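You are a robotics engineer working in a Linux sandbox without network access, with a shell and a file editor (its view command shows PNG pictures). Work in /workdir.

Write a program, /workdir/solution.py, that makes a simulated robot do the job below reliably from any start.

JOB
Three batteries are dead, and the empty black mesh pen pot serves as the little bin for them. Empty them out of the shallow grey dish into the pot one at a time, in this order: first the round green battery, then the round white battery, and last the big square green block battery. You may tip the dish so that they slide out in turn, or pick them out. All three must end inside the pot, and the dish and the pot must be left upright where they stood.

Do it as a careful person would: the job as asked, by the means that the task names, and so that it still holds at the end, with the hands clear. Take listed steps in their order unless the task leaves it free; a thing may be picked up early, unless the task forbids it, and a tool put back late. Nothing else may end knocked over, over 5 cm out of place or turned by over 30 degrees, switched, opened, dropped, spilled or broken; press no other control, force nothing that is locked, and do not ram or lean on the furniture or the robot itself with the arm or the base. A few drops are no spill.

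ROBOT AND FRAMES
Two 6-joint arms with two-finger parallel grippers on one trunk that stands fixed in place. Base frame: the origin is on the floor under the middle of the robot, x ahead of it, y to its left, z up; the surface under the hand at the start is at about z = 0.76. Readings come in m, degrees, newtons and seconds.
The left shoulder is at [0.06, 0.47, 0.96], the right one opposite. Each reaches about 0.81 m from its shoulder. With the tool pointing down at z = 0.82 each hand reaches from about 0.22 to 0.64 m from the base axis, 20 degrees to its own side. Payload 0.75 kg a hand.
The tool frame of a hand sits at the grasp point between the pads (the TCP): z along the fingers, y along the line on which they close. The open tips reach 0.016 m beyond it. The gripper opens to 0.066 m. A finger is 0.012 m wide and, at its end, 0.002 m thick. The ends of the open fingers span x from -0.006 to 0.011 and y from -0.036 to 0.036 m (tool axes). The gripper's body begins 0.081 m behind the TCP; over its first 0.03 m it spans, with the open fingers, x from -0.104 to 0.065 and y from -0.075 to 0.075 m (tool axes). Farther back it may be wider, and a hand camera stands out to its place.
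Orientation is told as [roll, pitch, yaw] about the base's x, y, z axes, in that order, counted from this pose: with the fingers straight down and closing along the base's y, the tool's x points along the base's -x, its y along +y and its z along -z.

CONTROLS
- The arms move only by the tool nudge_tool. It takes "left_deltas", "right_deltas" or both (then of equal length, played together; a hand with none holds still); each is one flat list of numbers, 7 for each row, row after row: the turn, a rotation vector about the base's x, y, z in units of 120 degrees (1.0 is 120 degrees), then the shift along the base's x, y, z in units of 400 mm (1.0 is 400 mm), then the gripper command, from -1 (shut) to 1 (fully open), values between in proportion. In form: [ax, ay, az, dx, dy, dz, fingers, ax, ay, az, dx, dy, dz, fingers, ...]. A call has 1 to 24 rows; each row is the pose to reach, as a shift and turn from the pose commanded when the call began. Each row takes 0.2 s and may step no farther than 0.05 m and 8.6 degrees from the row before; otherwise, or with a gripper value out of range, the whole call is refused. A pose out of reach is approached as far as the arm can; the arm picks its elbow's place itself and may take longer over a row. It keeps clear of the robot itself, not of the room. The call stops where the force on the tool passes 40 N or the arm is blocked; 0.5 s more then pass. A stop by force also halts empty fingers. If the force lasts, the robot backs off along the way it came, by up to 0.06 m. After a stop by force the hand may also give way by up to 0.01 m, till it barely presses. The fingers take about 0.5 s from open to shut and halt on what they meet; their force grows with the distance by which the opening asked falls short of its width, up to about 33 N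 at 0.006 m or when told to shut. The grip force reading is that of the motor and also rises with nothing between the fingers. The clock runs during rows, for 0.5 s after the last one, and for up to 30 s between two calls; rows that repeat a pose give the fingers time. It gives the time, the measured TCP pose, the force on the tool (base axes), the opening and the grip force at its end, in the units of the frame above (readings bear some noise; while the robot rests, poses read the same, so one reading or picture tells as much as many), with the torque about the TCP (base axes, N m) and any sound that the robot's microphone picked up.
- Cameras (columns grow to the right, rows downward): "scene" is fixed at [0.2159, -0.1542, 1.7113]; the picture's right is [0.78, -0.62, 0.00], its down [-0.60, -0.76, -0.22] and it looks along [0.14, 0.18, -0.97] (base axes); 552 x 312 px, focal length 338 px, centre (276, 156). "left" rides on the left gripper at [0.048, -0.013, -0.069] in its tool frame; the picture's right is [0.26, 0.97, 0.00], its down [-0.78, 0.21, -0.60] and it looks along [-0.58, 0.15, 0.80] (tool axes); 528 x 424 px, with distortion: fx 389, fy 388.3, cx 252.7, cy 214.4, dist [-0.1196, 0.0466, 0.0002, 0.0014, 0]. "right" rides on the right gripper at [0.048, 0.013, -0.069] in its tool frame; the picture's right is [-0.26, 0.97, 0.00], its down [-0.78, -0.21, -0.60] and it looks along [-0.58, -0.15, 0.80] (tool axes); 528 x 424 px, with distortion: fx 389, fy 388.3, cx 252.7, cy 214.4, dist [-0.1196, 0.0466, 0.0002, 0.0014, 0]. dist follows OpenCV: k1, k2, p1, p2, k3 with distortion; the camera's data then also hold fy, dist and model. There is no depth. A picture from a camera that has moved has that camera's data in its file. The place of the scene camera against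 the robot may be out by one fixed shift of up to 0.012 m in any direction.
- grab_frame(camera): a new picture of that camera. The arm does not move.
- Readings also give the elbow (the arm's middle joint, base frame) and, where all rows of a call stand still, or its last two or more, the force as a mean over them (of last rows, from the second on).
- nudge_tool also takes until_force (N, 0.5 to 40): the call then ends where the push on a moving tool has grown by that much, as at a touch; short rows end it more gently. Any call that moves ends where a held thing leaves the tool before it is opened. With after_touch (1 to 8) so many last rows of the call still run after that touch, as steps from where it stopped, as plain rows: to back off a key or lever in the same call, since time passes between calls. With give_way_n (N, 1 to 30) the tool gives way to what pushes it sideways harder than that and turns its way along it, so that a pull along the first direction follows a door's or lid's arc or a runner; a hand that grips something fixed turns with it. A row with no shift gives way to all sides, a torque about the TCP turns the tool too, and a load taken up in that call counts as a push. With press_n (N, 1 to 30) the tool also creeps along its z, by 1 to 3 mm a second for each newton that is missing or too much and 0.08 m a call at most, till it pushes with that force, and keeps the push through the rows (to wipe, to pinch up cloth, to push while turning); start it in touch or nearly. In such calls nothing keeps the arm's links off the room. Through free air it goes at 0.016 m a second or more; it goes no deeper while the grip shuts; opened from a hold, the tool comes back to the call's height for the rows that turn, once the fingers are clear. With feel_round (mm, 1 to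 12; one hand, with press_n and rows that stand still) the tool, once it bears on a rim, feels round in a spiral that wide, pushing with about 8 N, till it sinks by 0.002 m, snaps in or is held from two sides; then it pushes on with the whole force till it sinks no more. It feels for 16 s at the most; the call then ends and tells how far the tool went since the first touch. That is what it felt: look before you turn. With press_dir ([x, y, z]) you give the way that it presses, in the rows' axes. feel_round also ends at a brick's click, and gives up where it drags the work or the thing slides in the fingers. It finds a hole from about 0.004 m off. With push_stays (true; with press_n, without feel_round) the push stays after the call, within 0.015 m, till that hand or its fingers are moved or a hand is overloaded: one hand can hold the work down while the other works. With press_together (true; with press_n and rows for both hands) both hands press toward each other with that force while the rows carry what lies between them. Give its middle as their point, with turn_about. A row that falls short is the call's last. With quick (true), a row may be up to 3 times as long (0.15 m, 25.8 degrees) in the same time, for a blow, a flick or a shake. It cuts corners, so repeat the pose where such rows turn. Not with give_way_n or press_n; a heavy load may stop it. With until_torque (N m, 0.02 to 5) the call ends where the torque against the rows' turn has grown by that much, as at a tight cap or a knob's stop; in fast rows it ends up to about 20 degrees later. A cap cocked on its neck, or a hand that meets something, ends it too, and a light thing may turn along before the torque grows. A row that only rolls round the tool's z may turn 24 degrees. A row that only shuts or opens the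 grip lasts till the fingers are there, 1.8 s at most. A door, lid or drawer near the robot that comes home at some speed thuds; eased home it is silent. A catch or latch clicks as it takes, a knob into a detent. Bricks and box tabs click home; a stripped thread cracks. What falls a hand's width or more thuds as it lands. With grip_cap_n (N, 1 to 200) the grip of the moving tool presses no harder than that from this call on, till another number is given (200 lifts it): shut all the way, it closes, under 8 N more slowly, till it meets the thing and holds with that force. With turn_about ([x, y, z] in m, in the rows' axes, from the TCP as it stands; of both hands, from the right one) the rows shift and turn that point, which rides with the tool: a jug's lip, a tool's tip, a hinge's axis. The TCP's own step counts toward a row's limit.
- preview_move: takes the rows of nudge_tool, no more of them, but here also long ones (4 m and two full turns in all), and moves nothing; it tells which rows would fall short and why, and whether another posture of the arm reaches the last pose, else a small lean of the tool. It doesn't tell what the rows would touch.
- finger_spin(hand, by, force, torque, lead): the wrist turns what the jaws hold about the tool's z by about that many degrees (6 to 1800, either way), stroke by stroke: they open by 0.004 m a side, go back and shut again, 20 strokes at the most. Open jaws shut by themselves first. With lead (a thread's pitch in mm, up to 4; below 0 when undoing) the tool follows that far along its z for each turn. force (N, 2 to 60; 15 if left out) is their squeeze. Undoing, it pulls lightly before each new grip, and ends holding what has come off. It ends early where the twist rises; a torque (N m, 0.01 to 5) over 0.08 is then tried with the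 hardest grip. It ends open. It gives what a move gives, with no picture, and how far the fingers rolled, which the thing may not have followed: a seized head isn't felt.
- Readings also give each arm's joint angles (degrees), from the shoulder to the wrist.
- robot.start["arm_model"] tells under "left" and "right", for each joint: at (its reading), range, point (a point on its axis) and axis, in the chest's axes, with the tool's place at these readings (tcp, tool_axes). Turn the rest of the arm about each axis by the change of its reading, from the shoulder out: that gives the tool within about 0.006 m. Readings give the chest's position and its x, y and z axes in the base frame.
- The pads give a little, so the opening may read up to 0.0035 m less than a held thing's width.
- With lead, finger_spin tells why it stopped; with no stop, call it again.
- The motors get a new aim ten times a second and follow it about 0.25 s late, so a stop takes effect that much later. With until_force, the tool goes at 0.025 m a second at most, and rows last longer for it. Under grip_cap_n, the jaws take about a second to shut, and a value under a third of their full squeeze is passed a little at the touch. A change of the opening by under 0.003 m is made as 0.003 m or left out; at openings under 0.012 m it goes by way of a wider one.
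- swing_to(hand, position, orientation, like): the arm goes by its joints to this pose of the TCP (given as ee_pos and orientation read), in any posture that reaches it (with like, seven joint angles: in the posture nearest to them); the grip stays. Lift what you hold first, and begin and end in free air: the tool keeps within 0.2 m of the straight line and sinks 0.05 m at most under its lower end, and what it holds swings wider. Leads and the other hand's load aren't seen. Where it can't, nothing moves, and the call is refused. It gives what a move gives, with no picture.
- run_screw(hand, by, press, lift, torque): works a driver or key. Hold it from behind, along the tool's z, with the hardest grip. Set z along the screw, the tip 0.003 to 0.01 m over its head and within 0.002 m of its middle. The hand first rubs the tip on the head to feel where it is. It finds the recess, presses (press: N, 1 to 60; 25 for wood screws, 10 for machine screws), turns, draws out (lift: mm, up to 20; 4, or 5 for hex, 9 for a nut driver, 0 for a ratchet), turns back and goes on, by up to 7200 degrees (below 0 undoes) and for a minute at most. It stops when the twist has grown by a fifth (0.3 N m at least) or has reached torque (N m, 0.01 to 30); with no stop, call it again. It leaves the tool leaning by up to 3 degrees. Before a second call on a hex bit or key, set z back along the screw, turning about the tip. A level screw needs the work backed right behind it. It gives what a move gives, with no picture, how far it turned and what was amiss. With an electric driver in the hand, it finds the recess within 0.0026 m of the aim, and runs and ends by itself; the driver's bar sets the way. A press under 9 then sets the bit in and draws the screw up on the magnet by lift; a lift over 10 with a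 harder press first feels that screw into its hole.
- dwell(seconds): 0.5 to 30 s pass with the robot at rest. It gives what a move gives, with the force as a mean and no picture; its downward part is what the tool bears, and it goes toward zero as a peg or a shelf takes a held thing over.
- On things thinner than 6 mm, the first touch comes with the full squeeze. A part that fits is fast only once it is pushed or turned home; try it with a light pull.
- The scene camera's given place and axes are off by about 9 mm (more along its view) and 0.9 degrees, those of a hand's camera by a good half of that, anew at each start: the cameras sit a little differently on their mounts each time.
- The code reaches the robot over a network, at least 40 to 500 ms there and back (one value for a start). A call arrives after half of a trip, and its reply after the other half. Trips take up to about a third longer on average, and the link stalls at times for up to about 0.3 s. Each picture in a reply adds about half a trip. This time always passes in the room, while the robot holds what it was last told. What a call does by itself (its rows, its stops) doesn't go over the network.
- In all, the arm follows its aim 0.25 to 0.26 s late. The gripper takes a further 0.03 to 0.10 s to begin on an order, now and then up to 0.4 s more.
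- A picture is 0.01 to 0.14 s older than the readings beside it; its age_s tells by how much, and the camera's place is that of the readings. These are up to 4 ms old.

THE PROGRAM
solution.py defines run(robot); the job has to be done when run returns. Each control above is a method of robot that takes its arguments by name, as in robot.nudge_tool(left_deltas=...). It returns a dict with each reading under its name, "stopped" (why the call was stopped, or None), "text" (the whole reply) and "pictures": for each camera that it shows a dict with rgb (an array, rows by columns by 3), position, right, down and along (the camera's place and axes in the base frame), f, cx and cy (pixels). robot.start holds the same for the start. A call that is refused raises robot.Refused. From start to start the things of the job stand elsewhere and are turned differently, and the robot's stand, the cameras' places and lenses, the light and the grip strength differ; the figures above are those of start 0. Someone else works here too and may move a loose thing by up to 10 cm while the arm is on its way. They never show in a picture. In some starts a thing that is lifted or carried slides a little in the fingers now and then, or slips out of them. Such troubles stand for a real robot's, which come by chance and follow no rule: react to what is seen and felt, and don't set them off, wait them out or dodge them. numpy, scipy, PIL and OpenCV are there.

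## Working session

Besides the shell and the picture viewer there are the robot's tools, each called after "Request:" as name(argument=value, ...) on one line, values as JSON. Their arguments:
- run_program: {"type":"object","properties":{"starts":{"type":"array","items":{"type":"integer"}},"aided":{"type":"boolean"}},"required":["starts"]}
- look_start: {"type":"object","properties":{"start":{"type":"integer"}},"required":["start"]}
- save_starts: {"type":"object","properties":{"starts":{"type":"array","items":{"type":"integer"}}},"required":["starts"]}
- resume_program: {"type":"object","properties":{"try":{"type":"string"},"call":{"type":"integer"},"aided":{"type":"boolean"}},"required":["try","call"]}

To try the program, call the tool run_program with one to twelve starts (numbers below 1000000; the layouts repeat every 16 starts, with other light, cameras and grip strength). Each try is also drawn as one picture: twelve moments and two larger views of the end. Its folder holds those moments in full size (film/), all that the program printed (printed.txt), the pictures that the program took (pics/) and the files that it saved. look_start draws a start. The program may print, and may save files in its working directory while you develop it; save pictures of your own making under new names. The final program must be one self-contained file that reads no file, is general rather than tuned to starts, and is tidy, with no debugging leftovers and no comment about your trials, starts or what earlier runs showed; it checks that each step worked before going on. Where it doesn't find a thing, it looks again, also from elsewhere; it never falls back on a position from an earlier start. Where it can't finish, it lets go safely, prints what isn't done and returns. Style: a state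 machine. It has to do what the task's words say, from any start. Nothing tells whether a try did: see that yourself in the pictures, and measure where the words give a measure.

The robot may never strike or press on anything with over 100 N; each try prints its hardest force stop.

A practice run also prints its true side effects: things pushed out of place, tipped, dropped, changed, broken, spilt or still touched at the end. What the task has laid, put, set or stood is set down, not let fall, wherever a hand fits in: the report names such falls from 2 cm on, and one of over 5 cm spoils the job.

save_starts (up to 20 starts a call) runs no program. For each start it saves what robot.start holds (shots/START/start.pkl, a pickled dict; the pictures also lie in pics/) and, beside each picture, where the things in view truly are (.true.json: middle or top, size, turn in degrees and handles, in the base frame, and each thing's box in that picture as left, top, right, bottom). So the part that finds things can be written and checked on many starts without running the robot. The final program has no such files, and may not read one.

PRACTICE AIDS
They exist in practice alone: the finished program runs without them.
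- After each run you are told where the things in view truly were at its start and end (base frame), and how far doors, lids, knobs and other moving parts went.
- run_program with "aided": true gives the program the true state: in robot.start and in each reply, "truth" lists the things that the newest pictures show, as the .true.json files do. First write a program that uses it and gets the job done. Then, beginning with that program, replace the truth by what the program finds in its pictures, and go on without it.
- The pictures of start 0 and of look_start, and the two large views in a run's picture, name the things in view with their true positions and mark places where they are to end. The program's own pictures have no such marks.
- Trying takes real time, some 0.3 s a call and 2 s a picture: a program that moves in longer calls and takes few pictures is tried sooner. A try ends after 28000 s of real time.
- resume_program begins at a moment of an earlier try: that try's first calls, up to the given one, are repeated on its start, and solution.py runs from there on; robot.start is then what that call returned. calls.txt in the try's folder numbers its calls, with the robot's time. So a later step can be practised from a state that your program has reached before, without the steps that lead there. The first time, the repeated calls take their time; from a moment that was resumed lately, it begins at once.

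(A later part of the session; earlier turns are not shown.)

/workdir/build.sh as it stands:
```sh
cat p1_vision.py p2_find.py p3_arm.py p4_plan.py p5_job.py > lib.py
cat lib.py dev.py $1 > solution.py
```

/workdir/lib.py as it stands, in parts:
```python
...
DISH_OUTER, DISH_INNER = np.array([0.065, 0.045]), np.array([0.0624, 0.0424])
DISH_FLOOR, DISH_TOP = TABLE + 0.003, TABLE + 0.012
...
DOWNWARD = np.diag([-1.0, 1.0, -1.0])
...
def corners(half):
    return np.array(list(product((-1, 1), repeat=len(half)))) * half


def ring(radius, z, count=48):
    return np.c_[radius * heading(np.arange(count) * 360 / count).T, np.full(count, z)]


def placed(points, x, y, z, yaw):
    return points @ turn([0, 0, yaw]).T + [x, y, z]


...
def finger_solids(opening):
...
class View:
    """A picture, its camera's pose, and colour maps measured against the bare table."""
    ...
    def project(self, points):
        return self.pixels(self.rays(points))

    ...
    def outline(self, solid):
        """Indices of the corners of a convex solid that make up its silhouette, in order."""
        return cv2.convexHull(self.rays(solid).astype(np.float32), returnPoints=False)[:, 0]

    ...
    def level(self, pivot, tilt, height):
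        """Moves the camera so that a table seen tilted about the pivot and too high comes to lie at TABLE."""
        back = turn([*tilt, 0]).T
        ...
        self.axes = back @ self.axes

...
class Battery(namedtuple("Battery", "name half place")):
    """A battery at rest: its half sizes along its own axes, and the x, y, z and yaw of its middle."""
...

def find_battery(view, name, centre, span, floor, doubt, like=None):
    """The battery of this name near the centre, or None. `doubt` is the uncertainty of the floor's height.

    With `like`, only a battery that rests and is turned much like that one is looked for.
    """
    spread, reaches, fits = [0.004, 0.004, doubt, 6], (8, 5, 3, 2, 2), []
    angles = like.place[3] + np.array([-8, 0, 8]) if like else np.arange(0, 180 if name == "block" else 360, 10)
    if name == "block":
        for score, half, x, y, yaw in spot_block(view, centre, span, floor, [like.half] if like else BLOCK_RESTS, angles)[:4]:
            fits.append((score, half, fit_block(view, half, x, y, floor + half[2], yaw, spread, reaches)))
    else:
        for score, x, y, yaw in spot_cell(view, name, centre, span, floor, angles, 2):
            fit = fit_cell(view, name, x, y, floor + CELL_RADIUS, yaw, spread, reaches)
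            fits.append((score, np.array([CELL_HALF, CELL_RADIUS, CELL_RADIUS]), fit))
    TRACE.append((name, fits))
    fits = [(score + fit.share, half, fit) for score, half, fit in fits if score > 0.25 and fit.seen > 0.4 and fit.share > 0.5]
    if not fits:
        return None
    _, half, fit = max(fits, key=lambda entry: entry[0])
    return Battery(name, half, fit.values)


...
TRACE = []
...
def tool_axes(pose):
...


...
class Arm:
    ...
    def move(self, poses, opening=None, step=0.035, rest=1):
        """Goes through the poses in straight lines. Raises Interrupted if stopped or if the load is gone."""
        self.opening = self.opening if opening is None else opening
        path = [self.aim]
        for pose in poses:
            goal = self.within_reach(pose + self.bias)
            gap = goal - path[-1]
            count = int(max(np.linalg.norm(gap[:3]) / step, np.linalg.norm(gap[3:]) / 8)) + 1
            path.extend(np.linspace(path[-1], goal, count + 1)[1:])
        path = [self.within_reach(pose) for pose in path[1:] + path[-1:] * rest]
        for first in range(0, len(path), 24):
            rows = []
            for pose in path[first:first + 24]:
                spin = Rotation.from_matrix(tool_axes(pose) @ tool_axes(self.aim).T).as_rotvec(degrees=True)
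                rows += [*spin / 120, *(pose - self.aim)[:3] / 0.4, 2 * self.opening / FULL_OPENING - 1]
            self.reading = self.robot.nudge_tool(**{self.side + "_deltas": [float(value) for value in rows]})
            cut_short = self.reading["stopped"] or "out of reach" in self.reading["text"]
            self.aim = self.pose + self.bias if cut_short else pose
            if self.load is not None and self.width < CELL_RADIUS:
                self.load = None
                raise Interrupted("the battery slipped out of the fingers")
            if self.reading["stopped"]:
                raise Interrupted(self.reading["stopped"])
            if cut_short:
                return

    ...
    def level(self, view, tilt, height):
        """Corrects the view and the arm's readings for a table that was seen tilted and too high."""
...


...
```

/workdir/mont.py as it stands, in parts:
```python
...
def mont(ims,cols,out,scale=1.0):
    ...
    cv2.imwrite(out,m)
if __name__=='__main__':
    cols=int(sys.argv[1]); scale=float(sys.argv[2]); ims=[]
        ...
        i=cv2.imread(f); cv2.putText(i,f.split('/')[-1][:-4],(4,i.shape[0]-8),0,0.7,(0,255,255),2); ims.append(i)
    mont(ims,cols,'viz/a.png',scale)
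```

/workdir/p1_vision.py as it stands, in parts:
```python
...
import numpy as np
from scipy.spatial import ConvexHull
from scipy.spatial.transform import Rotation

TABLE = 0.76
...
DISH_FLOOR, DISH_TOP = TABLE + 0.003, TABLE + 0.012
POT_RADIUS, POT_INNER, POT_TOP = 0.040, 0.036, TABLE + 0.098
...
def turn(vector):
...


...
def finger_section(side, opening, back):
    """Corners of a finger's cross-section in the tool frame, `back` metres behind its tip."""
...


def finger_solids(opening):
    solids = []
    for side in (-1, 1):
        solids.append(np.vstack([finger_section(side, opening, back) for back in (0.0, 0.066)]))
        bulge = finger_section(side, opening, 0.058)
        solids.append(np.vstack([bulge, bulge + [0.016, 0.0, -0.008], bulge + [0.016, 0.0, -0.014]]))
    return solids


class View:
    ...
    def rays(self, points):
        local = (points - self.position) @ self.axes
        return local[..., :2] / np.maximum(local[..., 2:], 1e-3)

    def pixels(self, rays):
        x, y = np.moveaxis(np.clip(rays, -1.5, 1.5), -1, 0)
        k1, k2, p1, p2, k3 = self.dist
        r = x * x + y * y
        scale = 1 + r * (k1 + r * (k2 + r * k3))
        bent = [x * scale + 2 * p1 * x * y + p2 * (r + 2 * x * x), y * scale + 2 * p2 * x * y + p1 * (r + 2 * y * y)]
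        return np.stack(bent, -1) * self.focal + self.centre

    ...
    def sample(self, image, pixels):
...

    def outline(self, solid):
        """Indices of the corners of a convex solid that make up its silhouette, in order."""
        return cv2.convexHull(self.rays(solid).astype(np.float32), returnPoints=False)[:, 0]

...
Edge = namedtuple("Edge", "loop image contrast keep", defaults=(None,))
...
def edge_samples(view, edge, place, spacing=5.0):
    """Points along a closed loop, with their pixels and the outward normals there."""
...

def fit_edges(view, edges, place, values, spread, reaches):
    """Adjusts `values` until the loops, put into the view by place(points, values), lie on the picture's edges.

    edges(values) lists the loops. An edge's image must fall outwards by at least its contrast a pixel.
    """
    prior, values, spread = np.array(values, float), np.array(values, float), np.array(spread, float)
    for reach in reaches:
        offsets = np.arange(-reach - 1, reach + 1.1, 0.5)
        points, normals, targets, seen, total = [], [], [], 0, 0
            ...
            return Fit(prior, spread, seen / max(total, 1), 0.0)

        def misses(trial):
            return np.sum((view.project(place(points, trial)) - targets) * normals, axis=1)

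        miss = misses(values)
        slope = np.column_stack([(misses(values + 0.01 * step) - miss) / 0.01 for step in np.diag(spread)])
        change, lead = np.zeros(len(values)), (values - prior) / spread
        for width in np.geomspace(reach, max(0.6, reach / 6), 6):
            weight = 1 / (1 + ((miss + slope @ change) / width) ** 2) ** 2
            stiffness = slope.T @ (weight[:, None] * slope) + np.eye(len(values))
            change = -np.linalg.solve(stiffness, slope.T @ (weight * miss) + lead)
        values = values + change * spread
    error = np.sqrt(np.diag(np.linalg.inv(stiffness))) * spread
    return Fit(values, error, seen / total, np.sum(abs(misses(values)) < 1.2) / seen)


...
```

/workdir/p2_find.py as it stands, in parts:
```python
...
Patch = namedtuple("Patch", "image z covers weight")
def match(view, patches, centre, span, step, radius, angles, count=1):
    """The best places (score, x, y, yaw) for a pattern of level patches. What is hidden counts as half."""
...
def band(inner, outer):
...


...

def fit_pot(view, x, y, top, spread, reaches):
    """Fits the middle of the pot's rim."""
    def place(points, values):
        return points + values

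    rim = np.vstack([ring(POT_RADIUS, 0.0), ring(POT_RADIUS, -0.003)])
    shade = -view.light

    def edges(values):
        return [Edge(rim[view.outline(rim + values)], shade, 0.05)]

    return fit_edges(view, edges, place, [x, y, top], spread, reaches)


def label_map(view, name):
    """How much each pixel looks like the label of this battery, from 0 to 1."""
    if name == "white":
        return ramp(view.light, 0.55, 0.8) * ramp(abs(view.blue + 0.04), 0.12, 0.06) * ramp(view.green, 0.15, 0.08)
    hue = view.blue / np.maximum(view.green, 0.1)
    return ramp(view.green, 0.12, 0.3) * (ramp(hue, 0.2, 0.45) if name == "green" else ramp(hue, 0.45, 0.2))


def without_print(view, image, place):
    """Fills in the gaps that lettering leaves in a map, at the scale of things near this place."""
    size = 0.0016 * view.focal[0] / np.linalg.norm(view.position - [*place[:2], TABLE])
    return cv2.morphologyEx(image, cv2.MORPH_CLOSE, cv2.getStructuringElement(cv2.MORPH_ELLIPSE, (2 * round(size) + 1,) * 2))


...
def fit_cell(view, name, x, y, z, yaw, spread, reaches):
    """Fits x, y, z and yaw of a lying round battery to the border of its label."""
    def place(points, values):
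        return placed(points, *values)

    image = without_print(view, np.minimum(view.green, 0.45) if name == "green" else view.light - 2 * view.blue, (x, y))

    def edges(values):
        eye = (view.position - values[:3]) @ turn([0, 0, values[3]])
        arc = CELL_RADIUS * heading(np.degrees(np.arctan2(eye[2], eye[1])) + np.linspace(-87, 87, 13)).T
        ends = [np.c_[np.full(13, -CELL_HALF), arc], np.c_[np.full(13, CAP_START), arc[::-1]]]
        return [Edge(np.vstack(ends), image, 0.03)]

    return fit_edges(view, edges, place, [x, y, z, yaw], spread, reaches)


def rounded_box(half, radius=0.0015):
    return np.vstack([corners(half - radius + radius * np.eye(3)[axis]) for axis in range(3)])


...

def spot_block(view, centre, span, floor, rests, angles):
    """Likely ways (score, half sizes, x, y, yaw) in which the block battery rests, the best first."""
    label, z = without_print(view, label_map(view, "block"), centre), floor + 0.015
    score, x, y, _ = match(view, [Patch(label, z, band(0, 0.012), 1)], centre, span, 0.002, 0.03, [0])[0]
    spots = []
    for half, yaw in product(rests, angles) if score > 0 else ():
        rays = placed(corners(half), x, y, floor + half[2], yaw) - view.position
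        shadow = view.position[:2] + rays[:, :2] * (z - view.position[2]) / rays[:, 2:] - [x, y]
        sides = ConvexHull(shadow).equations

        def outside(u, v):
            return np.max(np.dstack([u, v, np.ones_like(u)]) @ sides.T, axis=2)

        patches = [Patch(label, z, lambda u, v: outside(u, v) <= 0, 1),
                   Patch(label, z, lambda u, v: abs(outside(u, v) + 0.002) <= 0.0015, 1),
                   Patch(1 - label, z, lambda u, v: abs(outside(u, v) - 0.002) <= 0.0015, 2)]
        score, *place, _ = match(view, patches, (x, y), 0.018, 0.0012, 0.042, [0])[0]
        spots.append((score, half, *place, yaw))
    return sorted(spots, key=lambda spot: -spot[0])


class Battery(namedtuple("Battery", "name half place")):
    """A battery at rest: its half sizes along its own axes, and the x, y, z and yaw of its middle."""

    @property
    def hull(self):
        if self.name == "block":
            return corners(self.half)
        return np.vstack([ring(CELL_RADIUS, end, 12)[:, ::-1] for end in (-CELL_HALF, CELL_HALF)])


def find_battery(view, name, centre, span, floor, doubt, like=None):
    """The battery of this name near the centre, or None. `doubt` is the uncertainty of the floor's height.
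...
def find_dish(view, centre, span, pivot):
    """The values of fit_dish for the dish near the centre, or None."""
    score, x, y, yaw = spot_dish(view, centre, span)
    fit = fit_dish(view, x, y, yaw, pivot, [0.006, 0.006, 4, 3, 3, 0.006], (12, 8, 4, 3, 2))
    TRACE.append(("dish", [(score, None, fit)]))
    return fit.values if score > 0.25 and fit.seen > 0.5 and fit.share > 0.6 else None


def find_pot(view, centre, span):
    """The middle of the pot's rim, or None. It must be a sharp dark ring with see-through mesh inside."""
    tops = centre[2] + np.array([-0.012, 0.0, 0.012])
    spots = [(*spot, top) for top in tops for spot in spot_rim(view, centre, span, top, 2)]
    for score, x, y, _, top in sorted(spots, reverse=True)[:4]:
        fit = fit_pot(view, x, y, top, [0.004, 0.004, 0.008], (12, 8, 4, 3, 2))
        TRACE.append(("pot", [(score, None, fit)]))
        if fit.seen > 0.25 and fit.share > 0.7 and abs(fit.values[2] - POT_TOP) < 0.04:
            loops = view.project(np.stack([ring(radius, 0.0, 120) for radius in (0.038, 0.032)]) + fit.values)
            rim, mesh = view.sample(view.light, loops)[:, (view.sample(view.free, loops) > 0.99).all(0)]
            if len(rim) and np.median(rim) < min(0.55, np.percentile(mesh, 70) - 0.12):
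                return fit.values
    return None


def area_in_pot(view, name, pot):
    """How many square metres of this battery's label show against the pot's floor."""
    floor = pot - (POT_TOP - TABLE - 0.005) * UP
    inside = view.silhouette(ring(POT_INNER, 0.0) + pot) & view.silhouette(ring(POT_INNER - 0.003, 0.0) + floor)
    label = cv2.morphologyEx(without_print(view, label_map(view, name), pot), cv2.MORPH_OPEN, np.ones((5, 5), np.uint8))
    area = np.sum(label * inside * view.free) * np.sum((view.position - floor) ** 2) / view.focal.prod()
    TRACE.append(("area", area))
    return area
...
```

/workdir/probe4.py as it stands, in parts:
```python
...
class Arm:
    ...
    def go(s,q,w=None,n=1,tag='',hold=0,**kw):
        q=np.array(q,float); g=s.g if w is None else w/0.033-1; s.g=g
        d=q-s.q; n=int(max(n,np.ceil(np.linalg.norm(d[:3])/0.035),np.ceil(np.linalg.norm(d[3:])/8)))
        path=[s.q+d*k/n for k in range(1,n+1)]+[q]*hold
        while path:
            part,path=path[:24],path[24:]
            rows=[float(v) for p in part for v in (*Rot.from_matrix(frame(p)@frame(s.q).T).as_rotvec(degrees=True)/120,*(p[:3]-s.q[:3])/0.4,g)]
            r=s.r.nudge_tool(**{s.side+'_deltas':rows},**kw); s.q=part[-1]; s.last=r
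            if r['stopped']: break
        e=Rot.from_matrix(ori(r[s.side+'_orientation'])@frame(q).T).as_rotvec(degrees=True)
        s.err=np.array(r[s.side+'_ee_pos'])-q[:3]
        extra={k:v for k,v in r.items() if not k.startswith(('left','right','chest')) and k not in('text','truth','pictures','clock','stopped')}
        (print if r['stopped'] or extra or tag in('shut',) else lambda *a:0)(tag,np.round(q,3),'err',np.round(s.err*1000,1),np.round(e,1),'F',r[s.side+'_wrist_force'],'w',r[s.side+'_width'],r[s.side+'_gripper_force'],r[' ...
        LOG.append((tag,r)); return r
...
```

```bash
cd /workdir
cat > rl.py <<'E'
from lib import *
import pickle,glob,sys
np.set_printoptions(precision=1,suppress=True,linewidth=200)
KEY={'green rechargeable battery':'green','white rechargeable battery':'white','block battery':'block','battery dish':'dish','pen pot':'pot'}
def load(d):
    D=pickle.load(open(d+'/log.pkl','rb')); L=D['log']; T={KEY.get(t['name'],t['name']):t for t in D['truth'] or []}
    pics=[e for k,e in L if k=='picture']
    for e,n in zip(pics,pics[1:]+[None]):
        e['fits']=D['trace'][e['trace']:n['trace'] if n else None]
        e['visible']=[KEY.get(t['name'],t['name']) for t in e['truth'] or []]
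        T={**T,**{KEY.get(t['name'],t['name']):t for t in e['truth'] or []}}; e['T']=T
    st=None
    for k,e in reversed(L):
        if k=='state': st=e
        else: e['state']=st
    return L,D
def rgb(e): return cv2.imdecode(e['picture']['rgb'],1)
def view(e):
    p=dict(e['picture']); p['rgb']=rgb(e)
    if 'pose' not in e: return View(p)
    pos,ax=e['pose'][:3],tool_axes(e['pose']); solids=finger_solids(e['width'])+([] if e['load'] is None else [e['load']])
    return View(p,pos+ax@e['cam'][0],ax@e['cam'][1],[s@ax.T+pos for s in solids])
def fitstr(fits):
    out=[]
    for n,t in fits:
        if np.isscalar(t): out.append('area %.0f'%(t*1e6))
        elif not t: out.append(n+' -')
        else:
            s,h,f=max(t,key=lambda x:x[0]+x[2][3]); out.append('%s %.2f/%.2f/%.2f'%(n,s,f[2],f[3]))
    return ' '.join(out)
E
cat > ana.py <<'E'
from rl import *
lo,hi=(int(sys.argv[2]),int(sys.argv[3])) if len(sys.argv)>3 else (0,1e9)
for d in sorted(glob.glob(sys.argv[1])):
    L,D=load(d); print('==',d); last={KEY.get(t['name']):t for t in D['truth'] or [] if t['name'] in KEY}
    for k,e in L:
        on=lo<=e['call']<=hi
        if k=='picture':
            mv=''
            for n in KEY.values():
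                t=e['T'].get(n)
                if t and (n not in last or np.linalg.norm(np.subtract(t['centre'],last[n]['centre']))>0.0025):
                    if e.get('load') is None or n!=e['state']['todo'][0]: mv+=f" [{n}->{t['centre']} {t['yaw']:.0f} {t['tilt']}]"
                    last[n]=t
            if on: print(' ',e['call'],'pic',fitstr(e['fits']),mv)
        elif k=='move' and on:
            if 'wanted' in e: print(' ',e['call'],'desc miss',(e['pose']-e['wanted'])*[1e3,1e3,1e3,1,1,1],'Fz',e['reading'][e['side']+'_wrist_force'][2],e['error'] or '')
            elif e['error'] or 'out of reach' in e['reading']['text']: print(' ',e['call'],'move',e['error'],(e['pose']*[1e3,1e3,1e3,1,1,1]).round(),e['reading']['stopped'])
        elif k=='state' and on:
            x=''
            if e['name']=='find_battery' and e['plan']: x='cost %.2f open %.0f axes %s half %s at %s'%(e['plan'][0],e['plan'][4]*1e3,Rotation.from_matrix(e['plan'][2]@DOWNWARD).as_euler('ZXY',degrees=True).round(),e['battery'][1]*1e3,e['battery'][2]*[1e3,1e3,1e3,1])
            if x or e['error']: print(e['call'],e['name'],e['side'],'->',e['next'],e['error'] or '',x)
E
cat > show.py <<'E'
from rl import *
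from mont import mont
def draw(e,d):
    im=rgb(e)[...,::-1].copy(); v=view(e); im[v.free<0.5]=im[v.free<0.5]*0.7+np.array([40,0,0])
    for n,t in e['fits']:
        if n=='dish' and t[0][2][3]>0.6 and t[0][0]>.25:
            f=t[0][2][0]; v.level(e['pose'][:3],f[3:5],f[5])
            cv2.polylines(im,[v.project(placed(np.c_[corners(DISH_INNER),np.full(4,DISH_TOP)][[0,1,3,2]],f[0],f[1],0,f[2])).round().astype(np.int32)],True,(255,255,0))
        if np.isscalar(t) or not t or n=='dish': continue
        s,h,f=max(t,key=lambda x:x[0]+x[2][3])
        solid=ring(.04,0)+f[0] if n=='pot' else placed(Battery(n,h,f[0]).hull,*f[0])
        cv2.polylines(im,[v.project(solid[v.outline(solid)]).round().astype(np.int32)],True,(0,0,255) if f[3]>.5 else (255,0,255))
    cv2.putText(im,f"{d.split('start')[1]}:{e['call']} {e['state']['name']}",(4,410),0,.6,(0,255,255),2); return im
if __name__=='__main__':
    ims=[]
    for a in sys.argv[1:]:
        g,calls=a.split(':'); d=sorted(glob.glob(f'runs/*start{g}'))[-1]; L,_=load(d); P={e['call']:e for k,e in L if k=='picture'}
        for c in calls.split(','):
            if '-' in c: lo,hi=map(int,c.split('-')); ims+=[draw(e,d) for k,e in P.items() if lo<=k<=hi]
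            else: ims.append(draw(P[int(c)],d))
    n=len(ims); mont(ims,min(n,3 if n in(5,6,9) else 4),'viz/a.png',1 if n<4 or n in (5,6) else 0.75)
E
python3 ana.py 'runs/007_start112'; python3 ana.py runs/007_start114 48 99;  python3 ana.py runs/007_start123 0 50
```

```text
== runs/007_start112
  3 pic  
  4 pic  
  6 pic pot 0.64/1.00/0.89 
  8 pic dish 0.61/1.00/0.91 green 0.59/1.00/0.91 white 0.73/1.00/1.00 block 0.64/1.00/0.93 
  11 pic green 0.78/1.00/0.98 
  12 desc miss [-1.8  1.1 -1.2 -0.4  0.3  0.1] Fz 1.7 
  13 pic green 0.71/0.79/0.96 
  14 desc miss [ 0.3 -1.6  3.  -0.  -0.   0.2] Fz 5.9 
  15 pic green 0.79/1.00/0.97 
  16 desc miss [ 0.4  0.4  0.  -0.  -0.1 -0. ] Fz 8.8 
  19 pic pot 0.47/0.56/0.97  [white->[0.47, 0.169, 0.77] 90 102] [block->[0.47, 0.119, 0.787] -90 0] [dish->[0.47, 0.154, 0.766] -90 0]
  21 pic pot 0.47/0.54/0.97 
  22 desc miss [ 0.5 -0.4  2.4 -0.1  0.  -0.1] Fz 4.8 
  23 pic pot 0.43/0.57/0.84 
  27 pic pot 0.67/1.00/1.00 area 487  [green->[0.388, -0.153, 0.771] -30 49]
  29 pic dish 0.64/0.97/0.89 white 0.89/1.00/0.97 block 0.73/1.00/0.93 
  32 pic white 0.89/1.00/0.88 
  33 desc miss [ 0.3 -0.4  0.4 -0.3 -0.1  0.2] Fz 5.1 
  34 pic white 0.92/1.00/0.92 
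  35 desc miss [ 0.  -1.1  0.3 -0.1  0.   0.1] Fz 6.1 
  36 pic white 0.68/1.00/0.89 
  37 desc miss [-0.3  0.6 -0.1 -0.1  0.   0.1] Fz 5.7 
  40 pic pot 0.43/0.57/0.98  [block->[0.47, 0.111, 0.787] -90 0] [dish->[0.47, 0.146, 0.766] -90 0]
  42 pic pot 0.47/0.54/0.96 
  43 desc miss [ 0.7 -0.3  4.1  0.2 -0.1  0.2] Fz 4.5 
  44 pic pot 0.39/0.55/0.91 
  48 pic pot 0.63/1.00/1.00 area 579  [green->[0.399, -0.161, 0.771] 140 105] [white->[0.375, -0.17, 0.78] -98 136]
  50 pic dish 0.70/1.00/0.90 block 0.65/1.00/0.95 
  53 pic block 0.63/1.00/1.00 
  54 desc miss [ 0.3 -0.8 -0.1  0.1 -0.1  0. ] Fz 4.8 
  55 pic block 0.63/1.00/0.97 
  56 desc miss [ 0.4  0.7  1.2 -0.1  0.4  0.6] Fz 5.2 
  57 pic block 0.68/1.00/0.97 
  58 desc miss [ 0.   0.1  0.1  0.2 -0.2  0. ] Fz 6.6 
  61 pic pot 0.46/0.56/0.92 
  63 pic pot 0.49/0.53/1.00 
  64 desc miss [ 0.3 -1.3  3.6  0.3 -0.2 -0.1] Fz 6.2 
  65 pic pot 0.43/0.64/0.88 
  69 pic pot 0.69/1.00/1.00 area 1159  [green->[0.402, -0.167, 0.771] 147 92] [white->[0.375, -0.173, 0.779] -102 131] [block->[0.387, -0.145, 0.786] -14 68]
== runs/007_start114
  49 pic pot 0.59/1.00/1.00 area 516  [green->[0.344, -0.087, 0.771] -31 45] [white->[0.356, -0.097, 0.771] 153 118]
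  51 pic dish 0.77/1.00/0.87 block 0.76/1.00/0.73 
  54 pic block 0.76/0.93/0.55 
  55 desc miss [ 1.3 -1.   0.   0.2 -0.4 -0.6] Fz 2.9 
  56 pic block 0.86/0.99/0.49 
56 APPROACH left -> None Interrupted('the green block battery is no longer where it was') 
  59 pic dish 0.75/1.00/0.85 block 0.72/1.00/0.77 
  62 pic block 0.62/0.94/0.51 
  63 desc miss [ 0.5 -0.4 -0.7  0.2 -0.3 -0.8] Fz 3.2 
  64 pic block 0.54/0.89/0.31 
64 APPROACH left -> None Interrupted('the green block battery is no longer where it was') 
  67 pic dish 0.73/1.00/0.88 block 0.74/1.00/0.69 
  70 pic block 0.66/0.95/0.64 
  71 desc miss [ 0.6 -1.6  0.3  0.1 -0.4 -0.4] Fz 3.3 
  72 pic block 0.71/1.00/0.45 
72 APPROACH left -> None Interrupted('the green block battery is no longer where it was') 
  75 pic dish 0.76/1.00/0.86 block 0.76/1.00/0.73 
  78 pic block 0.72/0.95/0.59 
  79 desc miss [ 0.  -1.4 -0.6  0.4 -0.7 -1. ] Fz 2.5 
  80 pic block 0.86/1.00/0.55 
  81 desc miss [ -2.7   5.3 -24.3  -1.3   2.2   0.4] Fz -7.1 
  82 pic block 0.80/0.92/0.51 
  83 desc miss [ 2.1 -4.2 23.7  1.2 -1.6  0.3] Fz 3.8 
  84 desc miss [-0.2  0.1 -0.4 -0.3  0.1 -0.1] Fz 5.5 
  87 pic pot 0.30/0.47/0.89 
  88 move Interrupted('the battery slipped out of the fingers') [350. -93. 906.  12. -20. 102.] stopped in row 4 (left hand): the held thing left the tool; the commanded pose is now the measured one
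88 CARRY left -> None Interrupted('the battery slipped out of the fingers') 
  90 pic pot 0.58/1.00/1.00 area 967  [white->[0.375, -0.107, 0.771] -28 64] [block->[0.365, -0.1, 0.785] 63 98]
== runs/007_start123
  3 pic  
  4 pic  
  6 pic pot 0.59/1.00/1.00 
  8 pic dish 0.67/1.00/0.89 green 0.80/1.00/0.97 white 0.82/1.00/1.00 block 0.75/1.00/0.91 
  11 pic green 0.77/1.00/0.83 
  12 desc miss [-1.1  1.6 -0.7  0.2  0.1  0. ] Fz 5.2 
  13 pic green 0.84/0.81/0.68 
  14 desc miss [-0.6  1.2 -0.  -0.1  0.1  0.2] Fz 3.6 
  15 pic green 0.91/1.00/0.78 
  16 desc miss [-2.9 -0.2  4.8 -0.2  0.1 -0.3] Fz 11.6 
  17 desc miss [ 1.4 -1.2  4.3  0.3 -0.3  0. ] Fz 16.7 
17 APPROACH left -> None Interrupted('the fingers did not get down beside the battery') 
  20 pic dish 0.56/0.92/0.88 green 0.80/1.00/0.69 white 0.86/1.00/0.95 block 0.58/0.76/0.80  [green->[0.424, 0.145, 0.77] -90 68] [white->[0.424, 0.101, 0.77] -90 15] [block->[0.455, 0.048, 0.787] 88 0] [dish->[0.425, 0.096, 0.766] -90 0]
  23 pic green 0.75/1.00/0.98 
  24 desc miss [ 0.7  0.2  0.2 -0.2  0.1 -0. ] Fz 5.4 
  25 pic green 0.88/1.00/1.00 
  26 desc miss [-0.4  2.2  1.   0.   0.2  0.1] Fz 6.4 
  27 pic green 0.94/1.00/0.96 
  28 desc miss [-1.5  1.4  0.9  0.   0.   0. ] Fz 9.3 
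  32 pic pot 0.44/0.64/0.82  [white->[0.427, 0.099, 0.77] -90 18] [block->[0.46, 0.046, 0.787] 87 0] [dish->[0.431, 0.093, 0.766] -91 0]
  34 pic pot 0.49/0.75/0.79 
  35 desc miss [ -2.4   0.8 -10.6   0.1   0.7  -0.1] Fz 0.2 
  36 pic pot 0.44/0.66/0.57 pot 0.23/0.76/0.32 pot 0.17/0.66/0.57 pot -1.00/0.63/0.12 
36 CARRY left -> None Interrupted('the pot is no longer where it was') 
  38 pic pot 0.44/0.58/0.85 
  40 pic pot 0.53/0.76/0.77 
  41 desc miss [ 1.2 -2.3  6.2  0.5 -0.8  0.1] Fz 4.8 
  42 pic pot 0.58/0.74/0.78 
  46 pic pot 0.56/1.00/0.81 area 431  [green->[0.336, -0.187, 0.771] 127 31]
  49 pic dish 0.69/1.00/0.91 white 0.83/1.00/0.92 block 0.77/1.00/0.89 
```

```bash
cd /workdir && python3 show.py 112:6,8,15,19,23 114:51,54,56,64 123:13,15,36
```

```text
(no output)
```

View /workdir/viz/a.png

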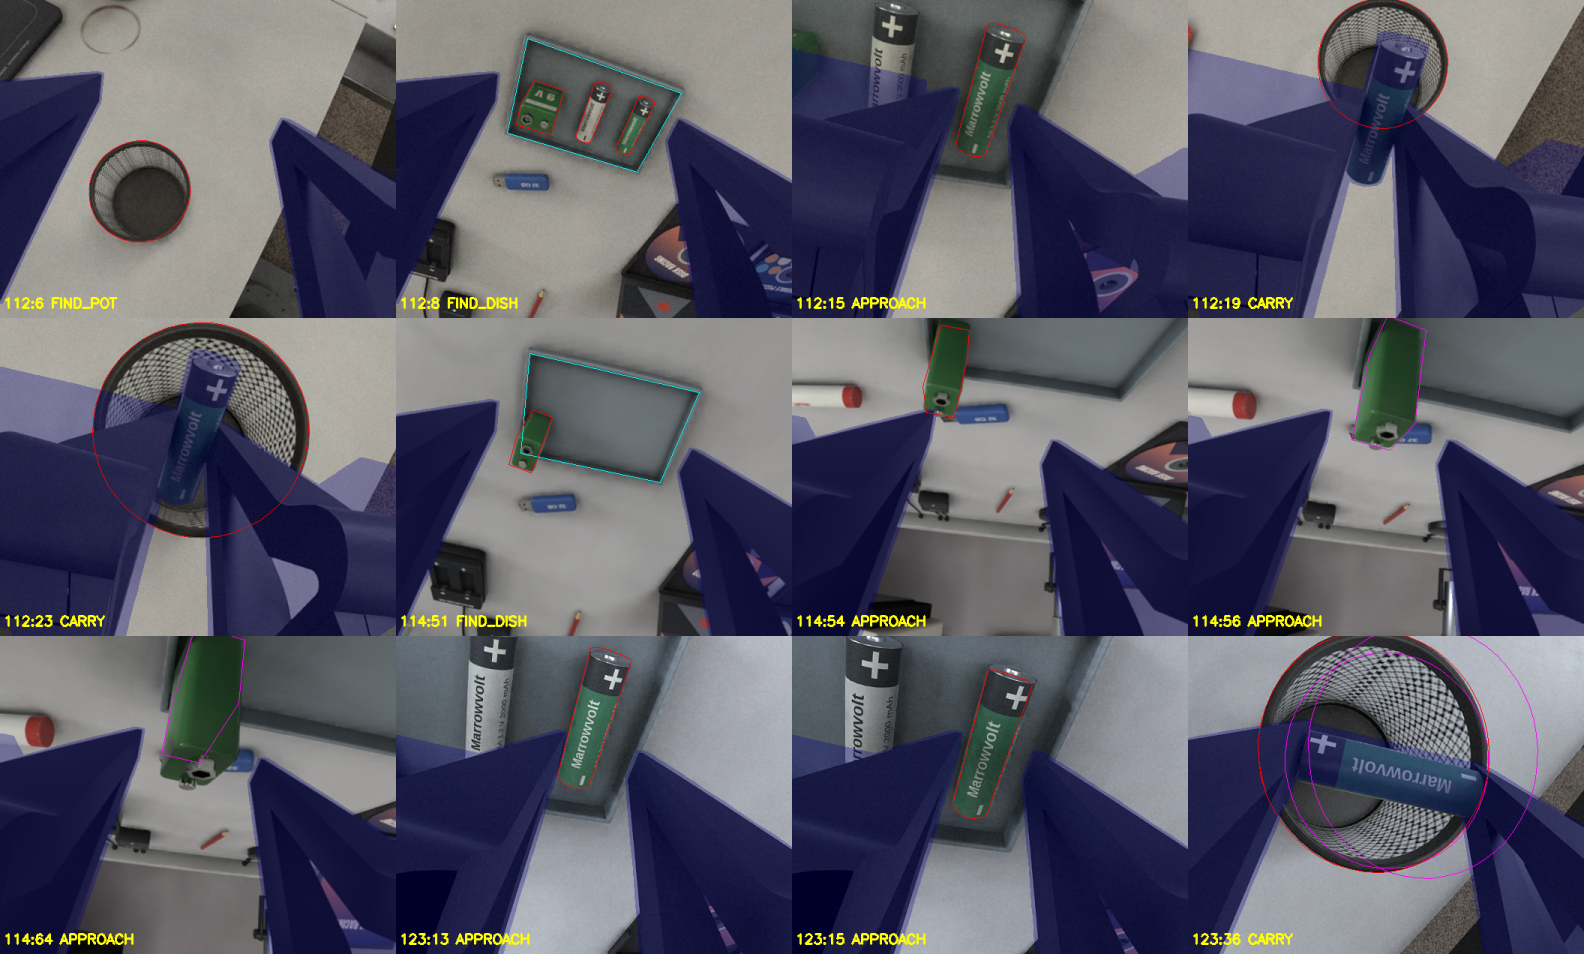

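```bash
cd /workdir && cat > t_h.py <<'E'
from rl import *
for d in sorted(glob.glob(sys.argv[1])):
    L,D=load(d); line=''
    for k,e in L:
        if k=='picture' and e['state']['name'].lower()=='approach':
            n,t=e['fits'][0]
            if not t: continue
            s,h,f=max(t,key=lambda x:x[0]+x[2][3])
            line+=' | %s z%+.1f(%.1f) sh%.2f'%(e['call'],(f[0][2]-h[2]-DISH_FLOOR)*1e3,f[1][2]*1e3,f[3]); q=e['quality']; b=e['bias']
        if k=='move' and 'wanted' in e and e['state']['name'].lower()=='approach': m=e
        if k=='state' and e['name'].lower()=='approach':
            p=m['pose']; tips=np.vstack([finger_section(s,e['plan'][4],0) for s in(-1,1)])@tool_axes(p).T+p[:3]
            print(d[-3:],e['todo'][0],line,'tip %.1f'%((tips[:,2].min()-DISH_FLOOR)*1e3),'Fz',m['reading']['left_wrist_force'][2],'q %.2f'%q,'bias',b[2:]*[1e3,1,1,1]); line=''
E
python3 t_h.py 'runs/007*'
```

```text
112 green  | 11 z-0.1(0.9) sh0.98 | 13 z+0.3(0.6) sh0.96 | 15 z+0.3(0.4) sh0.97 tip 1.6 Fz 8.8 q 0.93 bias [-0.8 -0.2  3.   0. ]
112 white  | 32 z-1.8(0.8) sh0.88 | 34 z-1.2(0.5) sh0.92 | 36 z-1.2(0.4) sh0.89 tip -0.1 Fz 5.7 q 0.93 bias [-0.8 -0.3  3.   0. ]
112 block  | 53 z-0.3(0.9) sh1.00 | 55 z+0.0(0.5) sh0.97 | 57 z+0.1(0.4) sh0.97 tip 20.6 Fz 6.6 q 0.93 bias [-0.7 -0.2  2.9  0. ]
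114 green  | 11 z+0.7(1.5) sh0.60 | 13 z+0.3(0.8) sh0.62 | 15 z+0.1(0.2) sh0.98 tip 1.6 Fz 4.6 q 0.87 bias [-3.   3.   0.4 -0. ]
114 white  | 33 z+2.9(0.7) sh0.94 | 35 z+2.8(0.4) sh0.97 | 37 z+3.1(0.3) sh0.97 tip 4.3 Fz 5.1 q 0.87 bias [-3.9  3.1  0.6 -0. ]
114 block  | 54 z-2.7(1.1) sh0.55 | 56 z+4.9(0.3) sh0.49 tip 58.1 Fz 2.9 q 0.87 bias [-3.1  2.7  0.3 -0.1]
114 block  | 62 z+1.3(0.9) sh0.51 | 64 z+5.5(0.6) sh0.31 tip 41.9 Fz 3.2 q 0.87 bias [-3.5  2.8  0.2 -0.1]
114 block  | 70 z-0.7(1.4) sh0.64 | 72 z-2.0(1.5) sh0.45 tip 41.0 Fz 3.3 q 0.87 bias [-3.3  2.9  0.2 -0.1]
114 block  | 78 z-3.5(1.1) sh0.59 | 80 z+4.4(0.3) sh0.55 | 82 z+4.3(0.2) sh0.51 tip 21.2 Fz 5.5 q 0.87 bias [-3.   2.9  0.2 -0.1]
123 green  | 11 z-0.1(0.8) sh0.83 | 13 z+0.9(0.4) sh0.68 | 15 z-3.4(0.6) sh0.78 tip 2.1 Fz 16.7 q 0.79 bias [-3.5  0.5  2.7  0. ]
123 green  | 23 z-0.9(0.7) sh0.98 | 25 z-0.5(0.4) sh1.00 | 27 z-0.5(0.3) sh0.96 tip 1.6 Fz 9.3 q 0.79 bias [-3.1  0.4  2.5  0. ]
123 white  | 52 z+0.2(0.7) sh0.96 | 54 z+1.0(0.3) sh1.00 | 56 z+1.0(0.3) sh0.95 tip 2.7 Fz 3.8 q 0.80 bias [-3.7  0.4  2.8  0. ]
123 block  | 73 z-0.7(0.7) sh0.79 | 75 z+0.8(0.3) sh0.88 | 77 z+1.2(0.2) sh0.73 tip 19.9 Fz 3.9 q 0.80 bias [-3.4  0.4  2.8 -0. ]
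```

```bash
cd /workdir && python3 - <<'E'
s=open('p1_vision.py').read()
s=s.replace('''        x, y = np.moveaxis(np.clip(rays, -1.5, 1.5), -1, 0)
        k1, k2, p1, p2, k3 = self.dist
        r = x * x + y * y
        scale = 1 + r * (k1 + r * (k2 + r * k3))
''','''        x, y = np.moveaxis(np.clip(rays, -40, 40), -1, 0)
        k1, k2, p1, p2, k3 = self.dist
        r = np.minimum(x * x + y * y, 1.2)
        scale = 1 + r * (k1 + r * (k2 + r * k3))
''')
s=s.replace('''        bent = [x * scale + 2 * p1 * x * y + p2 * (r + 2 * x * x), y * scale + 2 * p2 * x * y + p1 * (r + 2 * y * y)]
        return np.stack(bent, -1) * self.focal + self.centre''','''        scale += 2 * np.clip(p1 * y + p2 * x, -0.02, 0.02)
        return np.stack([x * scale + p2 * r, y * scale + p1 * r], -1) * self.focal + self.centre''')
s=s.replace('''        return local[..., :2] / np.maximum(local[..., 2:], 1e-3)''','''        return local[..., :2] / np.maximum(local[..., 2:], 0.002)''').replace('np.clip(rays, -40, 40)','rays')
s=s.replace('''    def outline(self, solid):''','''    def scale(self, point):
        """Pixels to the metre at this point."""
        return self.focal[0] / np.linalg.norm(self.position - point)

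    def outline(self, solid):''')
s=s.replace('''def fit_edges(view, edges, place, values, spread, reaches):''','''def fit_edges(view, edges, place, values, spread, reaches, tolerance=1.2):''')
s=s.replace('max(0.6, reach / 6), 6)','max(tolerance / 2, reach / 6), 6)').replace('abs(misses(values)) < 1.2','abs(misses(values)) < tolerance')
open('p1_vision.py','w').write(s)
E
sh build.sh; python3 - <<'E'
import sys; sys.path.insert(0,'/workdir')
from rl import *
from mont import mont
L,D=load('runs/007_start112'); P={e['call']:e for k,e in L if k=='picture'}
ims=[]
for c in (8,15,23,65):
    e=P[c]; im=rgb(e)[...,::-1].copy(); im=(255*(im/255.)**0.6).astype(np.uint8); v=view(e)
    cs,_=cv2.findContours((v.free<.5).astype(np.uint8),cv2.RETR_LIST,cv2.CHAIN_APPROX_NONE); cv2.drawContours(im,cs,-1,(0,0,255)); ims.append(im)
    for w in [e['width']]:
        for s in finger_solids(w): print(c,((s-e['cam'][0])@e['cam'][1])[:,2].min().round(3),end=' ')
mont(ims,4,'viz/a.png',0.8)
E
```

```text
8 0.03 8 0.018 8 0.045 8 0.032 15 0.034 15 0.021 15 0.042 15 0.029 23 0.034 23 0.022 23 0.041 23 0.028 65 0.033 65 0.021 65 0.042 65 0.029 
```

View /workdir/viz/a.png

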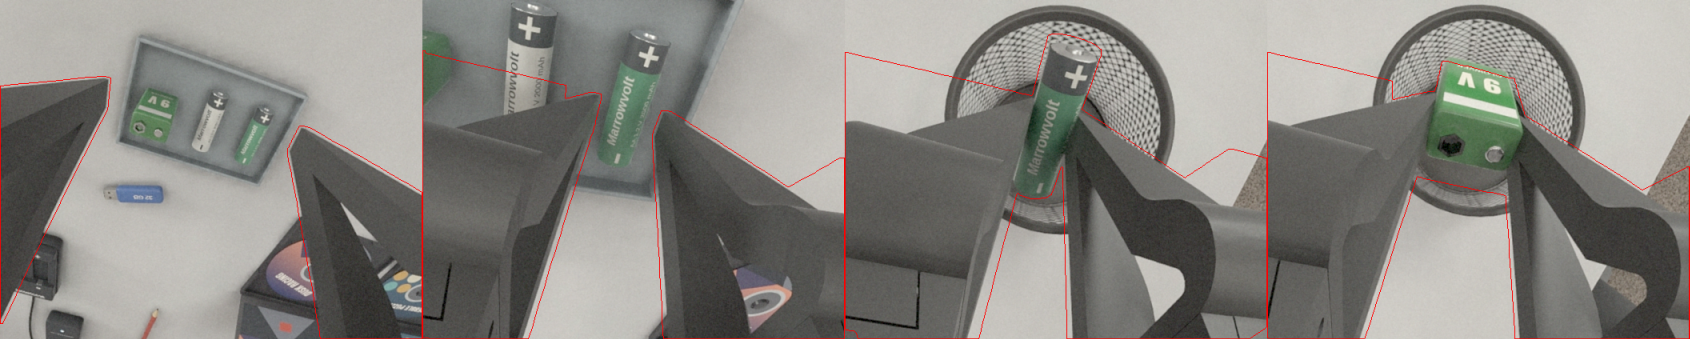

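```bash
cd /workdir && python3 - <<'E'
s=open('p1_vision.py').read()
s=s.replace("bulge + [0.016, 0.0, -0.008], bulge + [0.016, 0.0, -0.014]","bulge + [0.0115, 0.0, -0.008], bulge + [0.0115, 0.0, -0.014]")
open('p1_vision.py','w').write(s)
s=open('p2_find.py').read()
a=s.index('def fit_pot'); b=s.index('def label_map')
s=s[:a]+'''def fit_pot(view, x, y, top):
    """Fits the middle of the pot's rim, and the tilt that the camera's own tilt lends it."""
    def place(points, values):
        return points @ turn([values[3], values[4], 0]).T + values[:3]

    rim = np.vstack([ring(POT_RADIUS, 0.0), ring(POT_RADIUS, -0.003)])
    shade = -view.light

    def edges(values):
        return [Edge(rim[view.outline(place(rim, values))], shade, 0.05)]

    return fit_edges(view, edges, place, [x, y, top, 0, 0], [0.004, 0.004, 0.008, 2, 2], (12, 8, 4, 3, 2),
                     max(1.2, 0.0004 * view.scale([x, y, top])))


'''+s[b:]
s=s.replace('''        fit = fit_pot(view, x, y, top, [0.004, 0.004, 0.008], (12, 8, 4, 3, 2))''','''        fit = fit_pot(view, x, y, top)''')
s=s.replace('''for radius in (0.038, 0.032)]) + fit.values)''','''for radius in (0.038, 0.032)]) + fit.values[:3])''').replace('''                return fit.values
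    return None


def area''','''                return fit.values[:3]
    return None


def area''')
s=s.replace("size = 0.0016 * view.focal[0] / np.linalg.norm(view.position - [*place[:2], TABLE])","size = 0.0016 * view.scale([*place[:2], TABLE])")
s=s.replace("* np.sum((view.position - floor) ** 2) / view.focal.prod()","/ view.scale(floor) ** 2")
s=s.replace('''    return fit_edges(view, edges, place, [x, y, z, yaw], spread, reaches)


def rounded''','''    return fit_edges(view, edges, place, [x, y, z, yaw], spread, reaches, max(1.2, 0.0004 * view.scale([x, y, z])))


def rounded''')
s=s.replace('''    return fit_edges(view, edges, place, [x, y, z, yaw], spread, reaches)
''','''    return fit_edges(view, edges, place, [x, y, z, yaw], spread, reaches, max(1.2, 0.0006 * view.scale([x, y, z])))
''')
a=s.index('def spot_block'); b=s.index('class Battery')
s=s[:a]+'''def spot_block(view, centre, span, floor, rests, angles):
    """Likely ways (score, half sizes, x, y, yaw) in which the block battery rests, the best first."""
    label, spots = without_print(view, label_map(view, "block"), centre), []
    if span > 0.03:
        score, *centre, _ = match(view, [Patch(label, floor + 0.015, band(0, 0.012), 1)], centre, span, 0.002, 0.03, [0])[0]
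        if score < 0:
            return spots
    vote = (2 * label - 1) * view.free
    for half, yaw in product(rests, angles):
        solid = rounded_box(half) @ turn([0, 0, yaw]).T
        place, step = np.r_[centre[:2], floor + half[2]], min(span, 0.02) / 4
        for step in step / np.array([1, 3]):
            places = place + [[*shift, 0] for shift in step * np.array(list(product(range(-4, 5), repeat=2)))]
            points, pixels, outward = edge_samples(view, Edge(solid[view.outline(solid + place)], None, None), lambda p: p + place, 8.0)
            pixels = view.project(points + places[:, None])
            depths = np.array([0.001, 0.003]) * view.scale(place)
            scores = sum(view.sample(vote, pixels - depth * outward) - view.sample(vote, pixels + depth * outward)
                         for depth in depths).mean(1) / 4
            place = places[np.argmax(scores)]
        spots.append((scores.max(), half, *place[:2], yaw))
    return sorted(spots, key=lambda spot: -spot[0])


'''+s[b:]
open('p2_find.py','w').write(s)
s=open('p1_vision.py').read()
s=s.replace("from scipy.spatial import ConvexHull\n","")
open('p1_vision.py','w').write(s)
s=open('show.py').read()
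s=s.replace("ring(.04,0)+f[0] if","ring(.04,0)+f[0][:3] if")
open('show.py','w').write(s)
E
sh build.sh; cat > t_blk.py <<'E'
from rl import *
import lib,time
for d in sorted(glob.glob(sys.argv[1])):
    L,D=load(d); b=None
    for k,e in L:
        if k!='picture' or 'pose' not in e: continue
        nm=e['state']['name'].lower(); t=e['T']['block']
        if e['fits'] and e['fits'][0][0]=='dish':
            v=view(e); f=e['fits'][0][1][0][2][0]; v.level(e['pose'][:3],f[3:5],f[5]); t0=time.time()
            b=find_battery(v,'block',f,0.12,DISH_FLOOR,0.0015); dy=(f[2]-e['T']['dish']['yaw']+90)%180-90
            exp=placed(np.array(t['centre'])-e['T']['dish']['centre'],*f[:2],0.766,dy)
            print('\n',d[-3:],e['call'],fitstr(lib.TRACE[-1:]),b and ((b.place[:3]-exp)*1e3,round((b.place[3]-t['yaw']-dy+90)%180-90)),'%.1fs'%(time.time()-t0),end=''); span=0.025
        elif nm=='approach' and e['state']['todo'][0]=='block':
            n=find_battery(view(e),'block',b.place,span,b.place[2]-b.half[2],0.004,b); span=0.008
            print(' |',fitstr(lib.TRACE[-1:])[6:],n and (n.place-b.place)*[1e3,1e3,1e3,1],end=''); b=n or b
E
python3 t_blk.py 'runs/007*' | sed 's/array//g'; python3 - <<'E'
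import sys; sys.path.insert(0,'/workdir')
from rl import *
import lib
print()
for d in sorted(glob.glob('runs/007*')):
    L,D=load(d); out=[]
    for k,e in L:
        if k=='picture' and e['fits'] and e['fits'][0][0]=='pot':
            p=find_pot(view(e),e['fits'][0][1][0][2][0],0.012); f=lib.TRACE[-1][1][0][2]; out.append('%.2f/%.2f z%+.0f t%.0f,%.0f'%(f.seen,f.share,(f.values[2]-POT_TOP)*1e3,*f.values[3:]))
    print(d[-3:],' | '.join(out))
E
```

```text
 112 8 block 0.82/1.00/0.95 (([ 0.3, -0.1, -1.6]), 1) 0.1s
 112 29 block 0.79/1.00/0.95 (([ 0.6,  0. , -1.9]), 0) 0.1s
 112 50 block 0.82/1.00/0.95 (([ 0.6,  0. , -1.8]), 0) 0.1s | 0.64/1.00/1.00 [0.2 2.6 0.2 1.2] | 0.78/1.00/1.00 [-0.4 -0.3  0.3 -0.9] | 0.82/1.00/1.00 [-0.  -0.  -0.  -0.5]
 114 8 block 0.15/0.02/0.00 None 0.1s
 114 30 block 0.38/0.53/0.67 (([-0.2, -2.8, -1.2]), -8) 0.1s
 114 51 block 0.81/1.00/0.73 (([ 0.4, -0.8, -1.5]), -1) 0.1s | 0.75/0.90/0.58 [ -3.4 -13.4   1.5   7. ] | 0.73/0.99/0.64 [-3.5  3.7  3.9 -7.7]
 114 59 block 0.79/1.00/0.71 (([ 0.4, -0.7, -1.6]), -1) 0.1s | 0.69/0.88/0.61 [  3.4 -12.7   0.3   6.2] | 0.56/0.89/0.56 [-9.2  3.3  4.9 -7.3]
 114 67 block 0.71/1.00/0.69 (([  9.6,  -2.4, -10.7]), -2) 0.1s | 0.69/0.94/0.66 [ -5.  -11.9   2.    3.9] | 0.63/1.00/0.55 [ 2.2  3.1 -1.9 -3. ]
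 114 75 block 0.82/1.00/0.73 (([ 0.4, -0.7, -1.7]), -1) 0.1s | 0.69/0.90/0.56 [ -3.3 -12.2   0.9   2.2] | 0.70/1.00/0.62 [-3.9  2.4  4.  -1.2] | 0.74/0.91/0.68 [ 0.7  1.7 -0.2 -0.5]
 123 8 block 0.86/1.00/0.91 (([ 0.1, -0.7, -1.8]), -2) 0.1s
 123 20 block 0.71/0.76/0.80 (([ 0.4, -0.5, -1.2]), -2) 0.1s
 123 49 block 0.88/1.00/0.89 (([ 0.1, -1. , -2. ]), -1) 0.1s
 123 70 block 0.88/1.00/0.93 (([ 0.1,  0.3, -2.2]), 0) 0.1s | 0.89/1.00/0.83 [ 0.9  1.7  0.2 -0.2] | 0.95/1.00/0.96 [-0.9  0.1  1.5  0.2] | 0.94/1.00/0.94 [ 0.  -0.1  0.4 -0.2]
112 1.00/0.88 z+3 t2,-2 | 0.62/1.00 z-2 t3,-2 | 0.60/1.00 z-2 t2,-2 | 0.63/1.00 z-1 t3,-2 | 1.00/1.00 z+1 t2,-2 | 0.64/1.00 z-2 t2,-2 | 0.60/1.00 z-2 t2,-1 | 0.62/1.00 z-3 t3,-2 | 1.00/1.00 z-0 t2,-2 | 0.56/1.00 z-2 t2,-2 | 0.56/1.00 z-2 t1,-2 | 0.70/1.00 z-2 t3,-2 | 1.00/1.00 z+1 t2,-2
114 1.00/1.00 z+6 t-0,-1 | 0.49/0.85 z+3 t0,-0 | 0.57/0.88 z+2 t-0,-0 | 0.62/0.88 z+1 t-1,-1 | 1.00/1.00 z+4 t-1,-1 | 0.51/1.00 z+3 t-0,-1 | 0.65/1.00 z+2 t-0,-1 | 0.60/1.00 z+1 t-1,-1 | 1.00/1.00 z+4 t-1,-1 | 0.47/0.89 z+3 t0,-0 | 1.00/1.00 z+3 t-1,-1
123 1.00/1.00 z-4 t2,-2 | 0.63/1.00 z-9 t4,-1 | 0.74/1.00 z-7 t3,-2 | 0.66/1.00 z-8 t4,-2 | 0.58/1.00 z-9 t3,-1 | 0.76/1.00 z-8 t3,-1 | 0.74/1.00 z-8 t4,-2 | 1.00/1.00 z-8 t4,-2 | 0.62/1.00 z-7 t3,-2 | 0.61/1.00 z-7 t3,-1 | 0.58/1.00 z-8 t4,-1 | 1.00/1.00 z-5 t2,-2 | 0.58/1.00 z-7 t2,-2 | 0.55/1.00 z-7 t1,-1 | 0.66/1.00 z-8 t3,-2 | 1.00/1.00 z-5 t2,-2
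```

```bash
cd /workdir && python3 - <<'E'
from rl import *
from mont import mont
import lib
ims=[]
for d,cs in (('114',(51,54,56)),('123',(70,73,75))):
    L,D=load('runs/007_start'+d); P={e['call']:e for k,e in L if k=='picture'}; b=None
    for c in cs:
        e=P[c]; v=view(e)
        if b is None:
            f=e['fits'][0][1][0][2][0]; v.level(e['pose'][:3],f[3:5],f[5]); b=find_battery(v,'block',f,0.12,DISH_FLOOR,0.0015)
        else: b=find_battery(v,'block',b.place,0.025,b.place[2]-b.half[2],0.004,b)
        s=placed(rounded_box(b.half),*b.place); px=v.project(s[v.outline(s)]); m=px.mean(0); r=np.abs(px-m).max()*1.2; k=150/r
        A=np.array([[k,0,150-k*m[0]],[0,k,150-k*m[1]]])
        for src in (rgb(e)[...,::-1].copy(), cv2.cvtColor((np.clip(without_print(v,np.minimum(v.green,0.5),b.place),0,1)*500).astype(np.uint8),8)):
            im=cv2.warpAffine(src,A,(300,300),flags=cv2.INTER_CUBIC); cv2.polylines(im,[((px-m)*k+150).round().astype(np.int32)],True,(0,0,255)); ims.append(im)
mont(ims,6,'viz/a.png',0.9)
E
```

```text
(no output)
```

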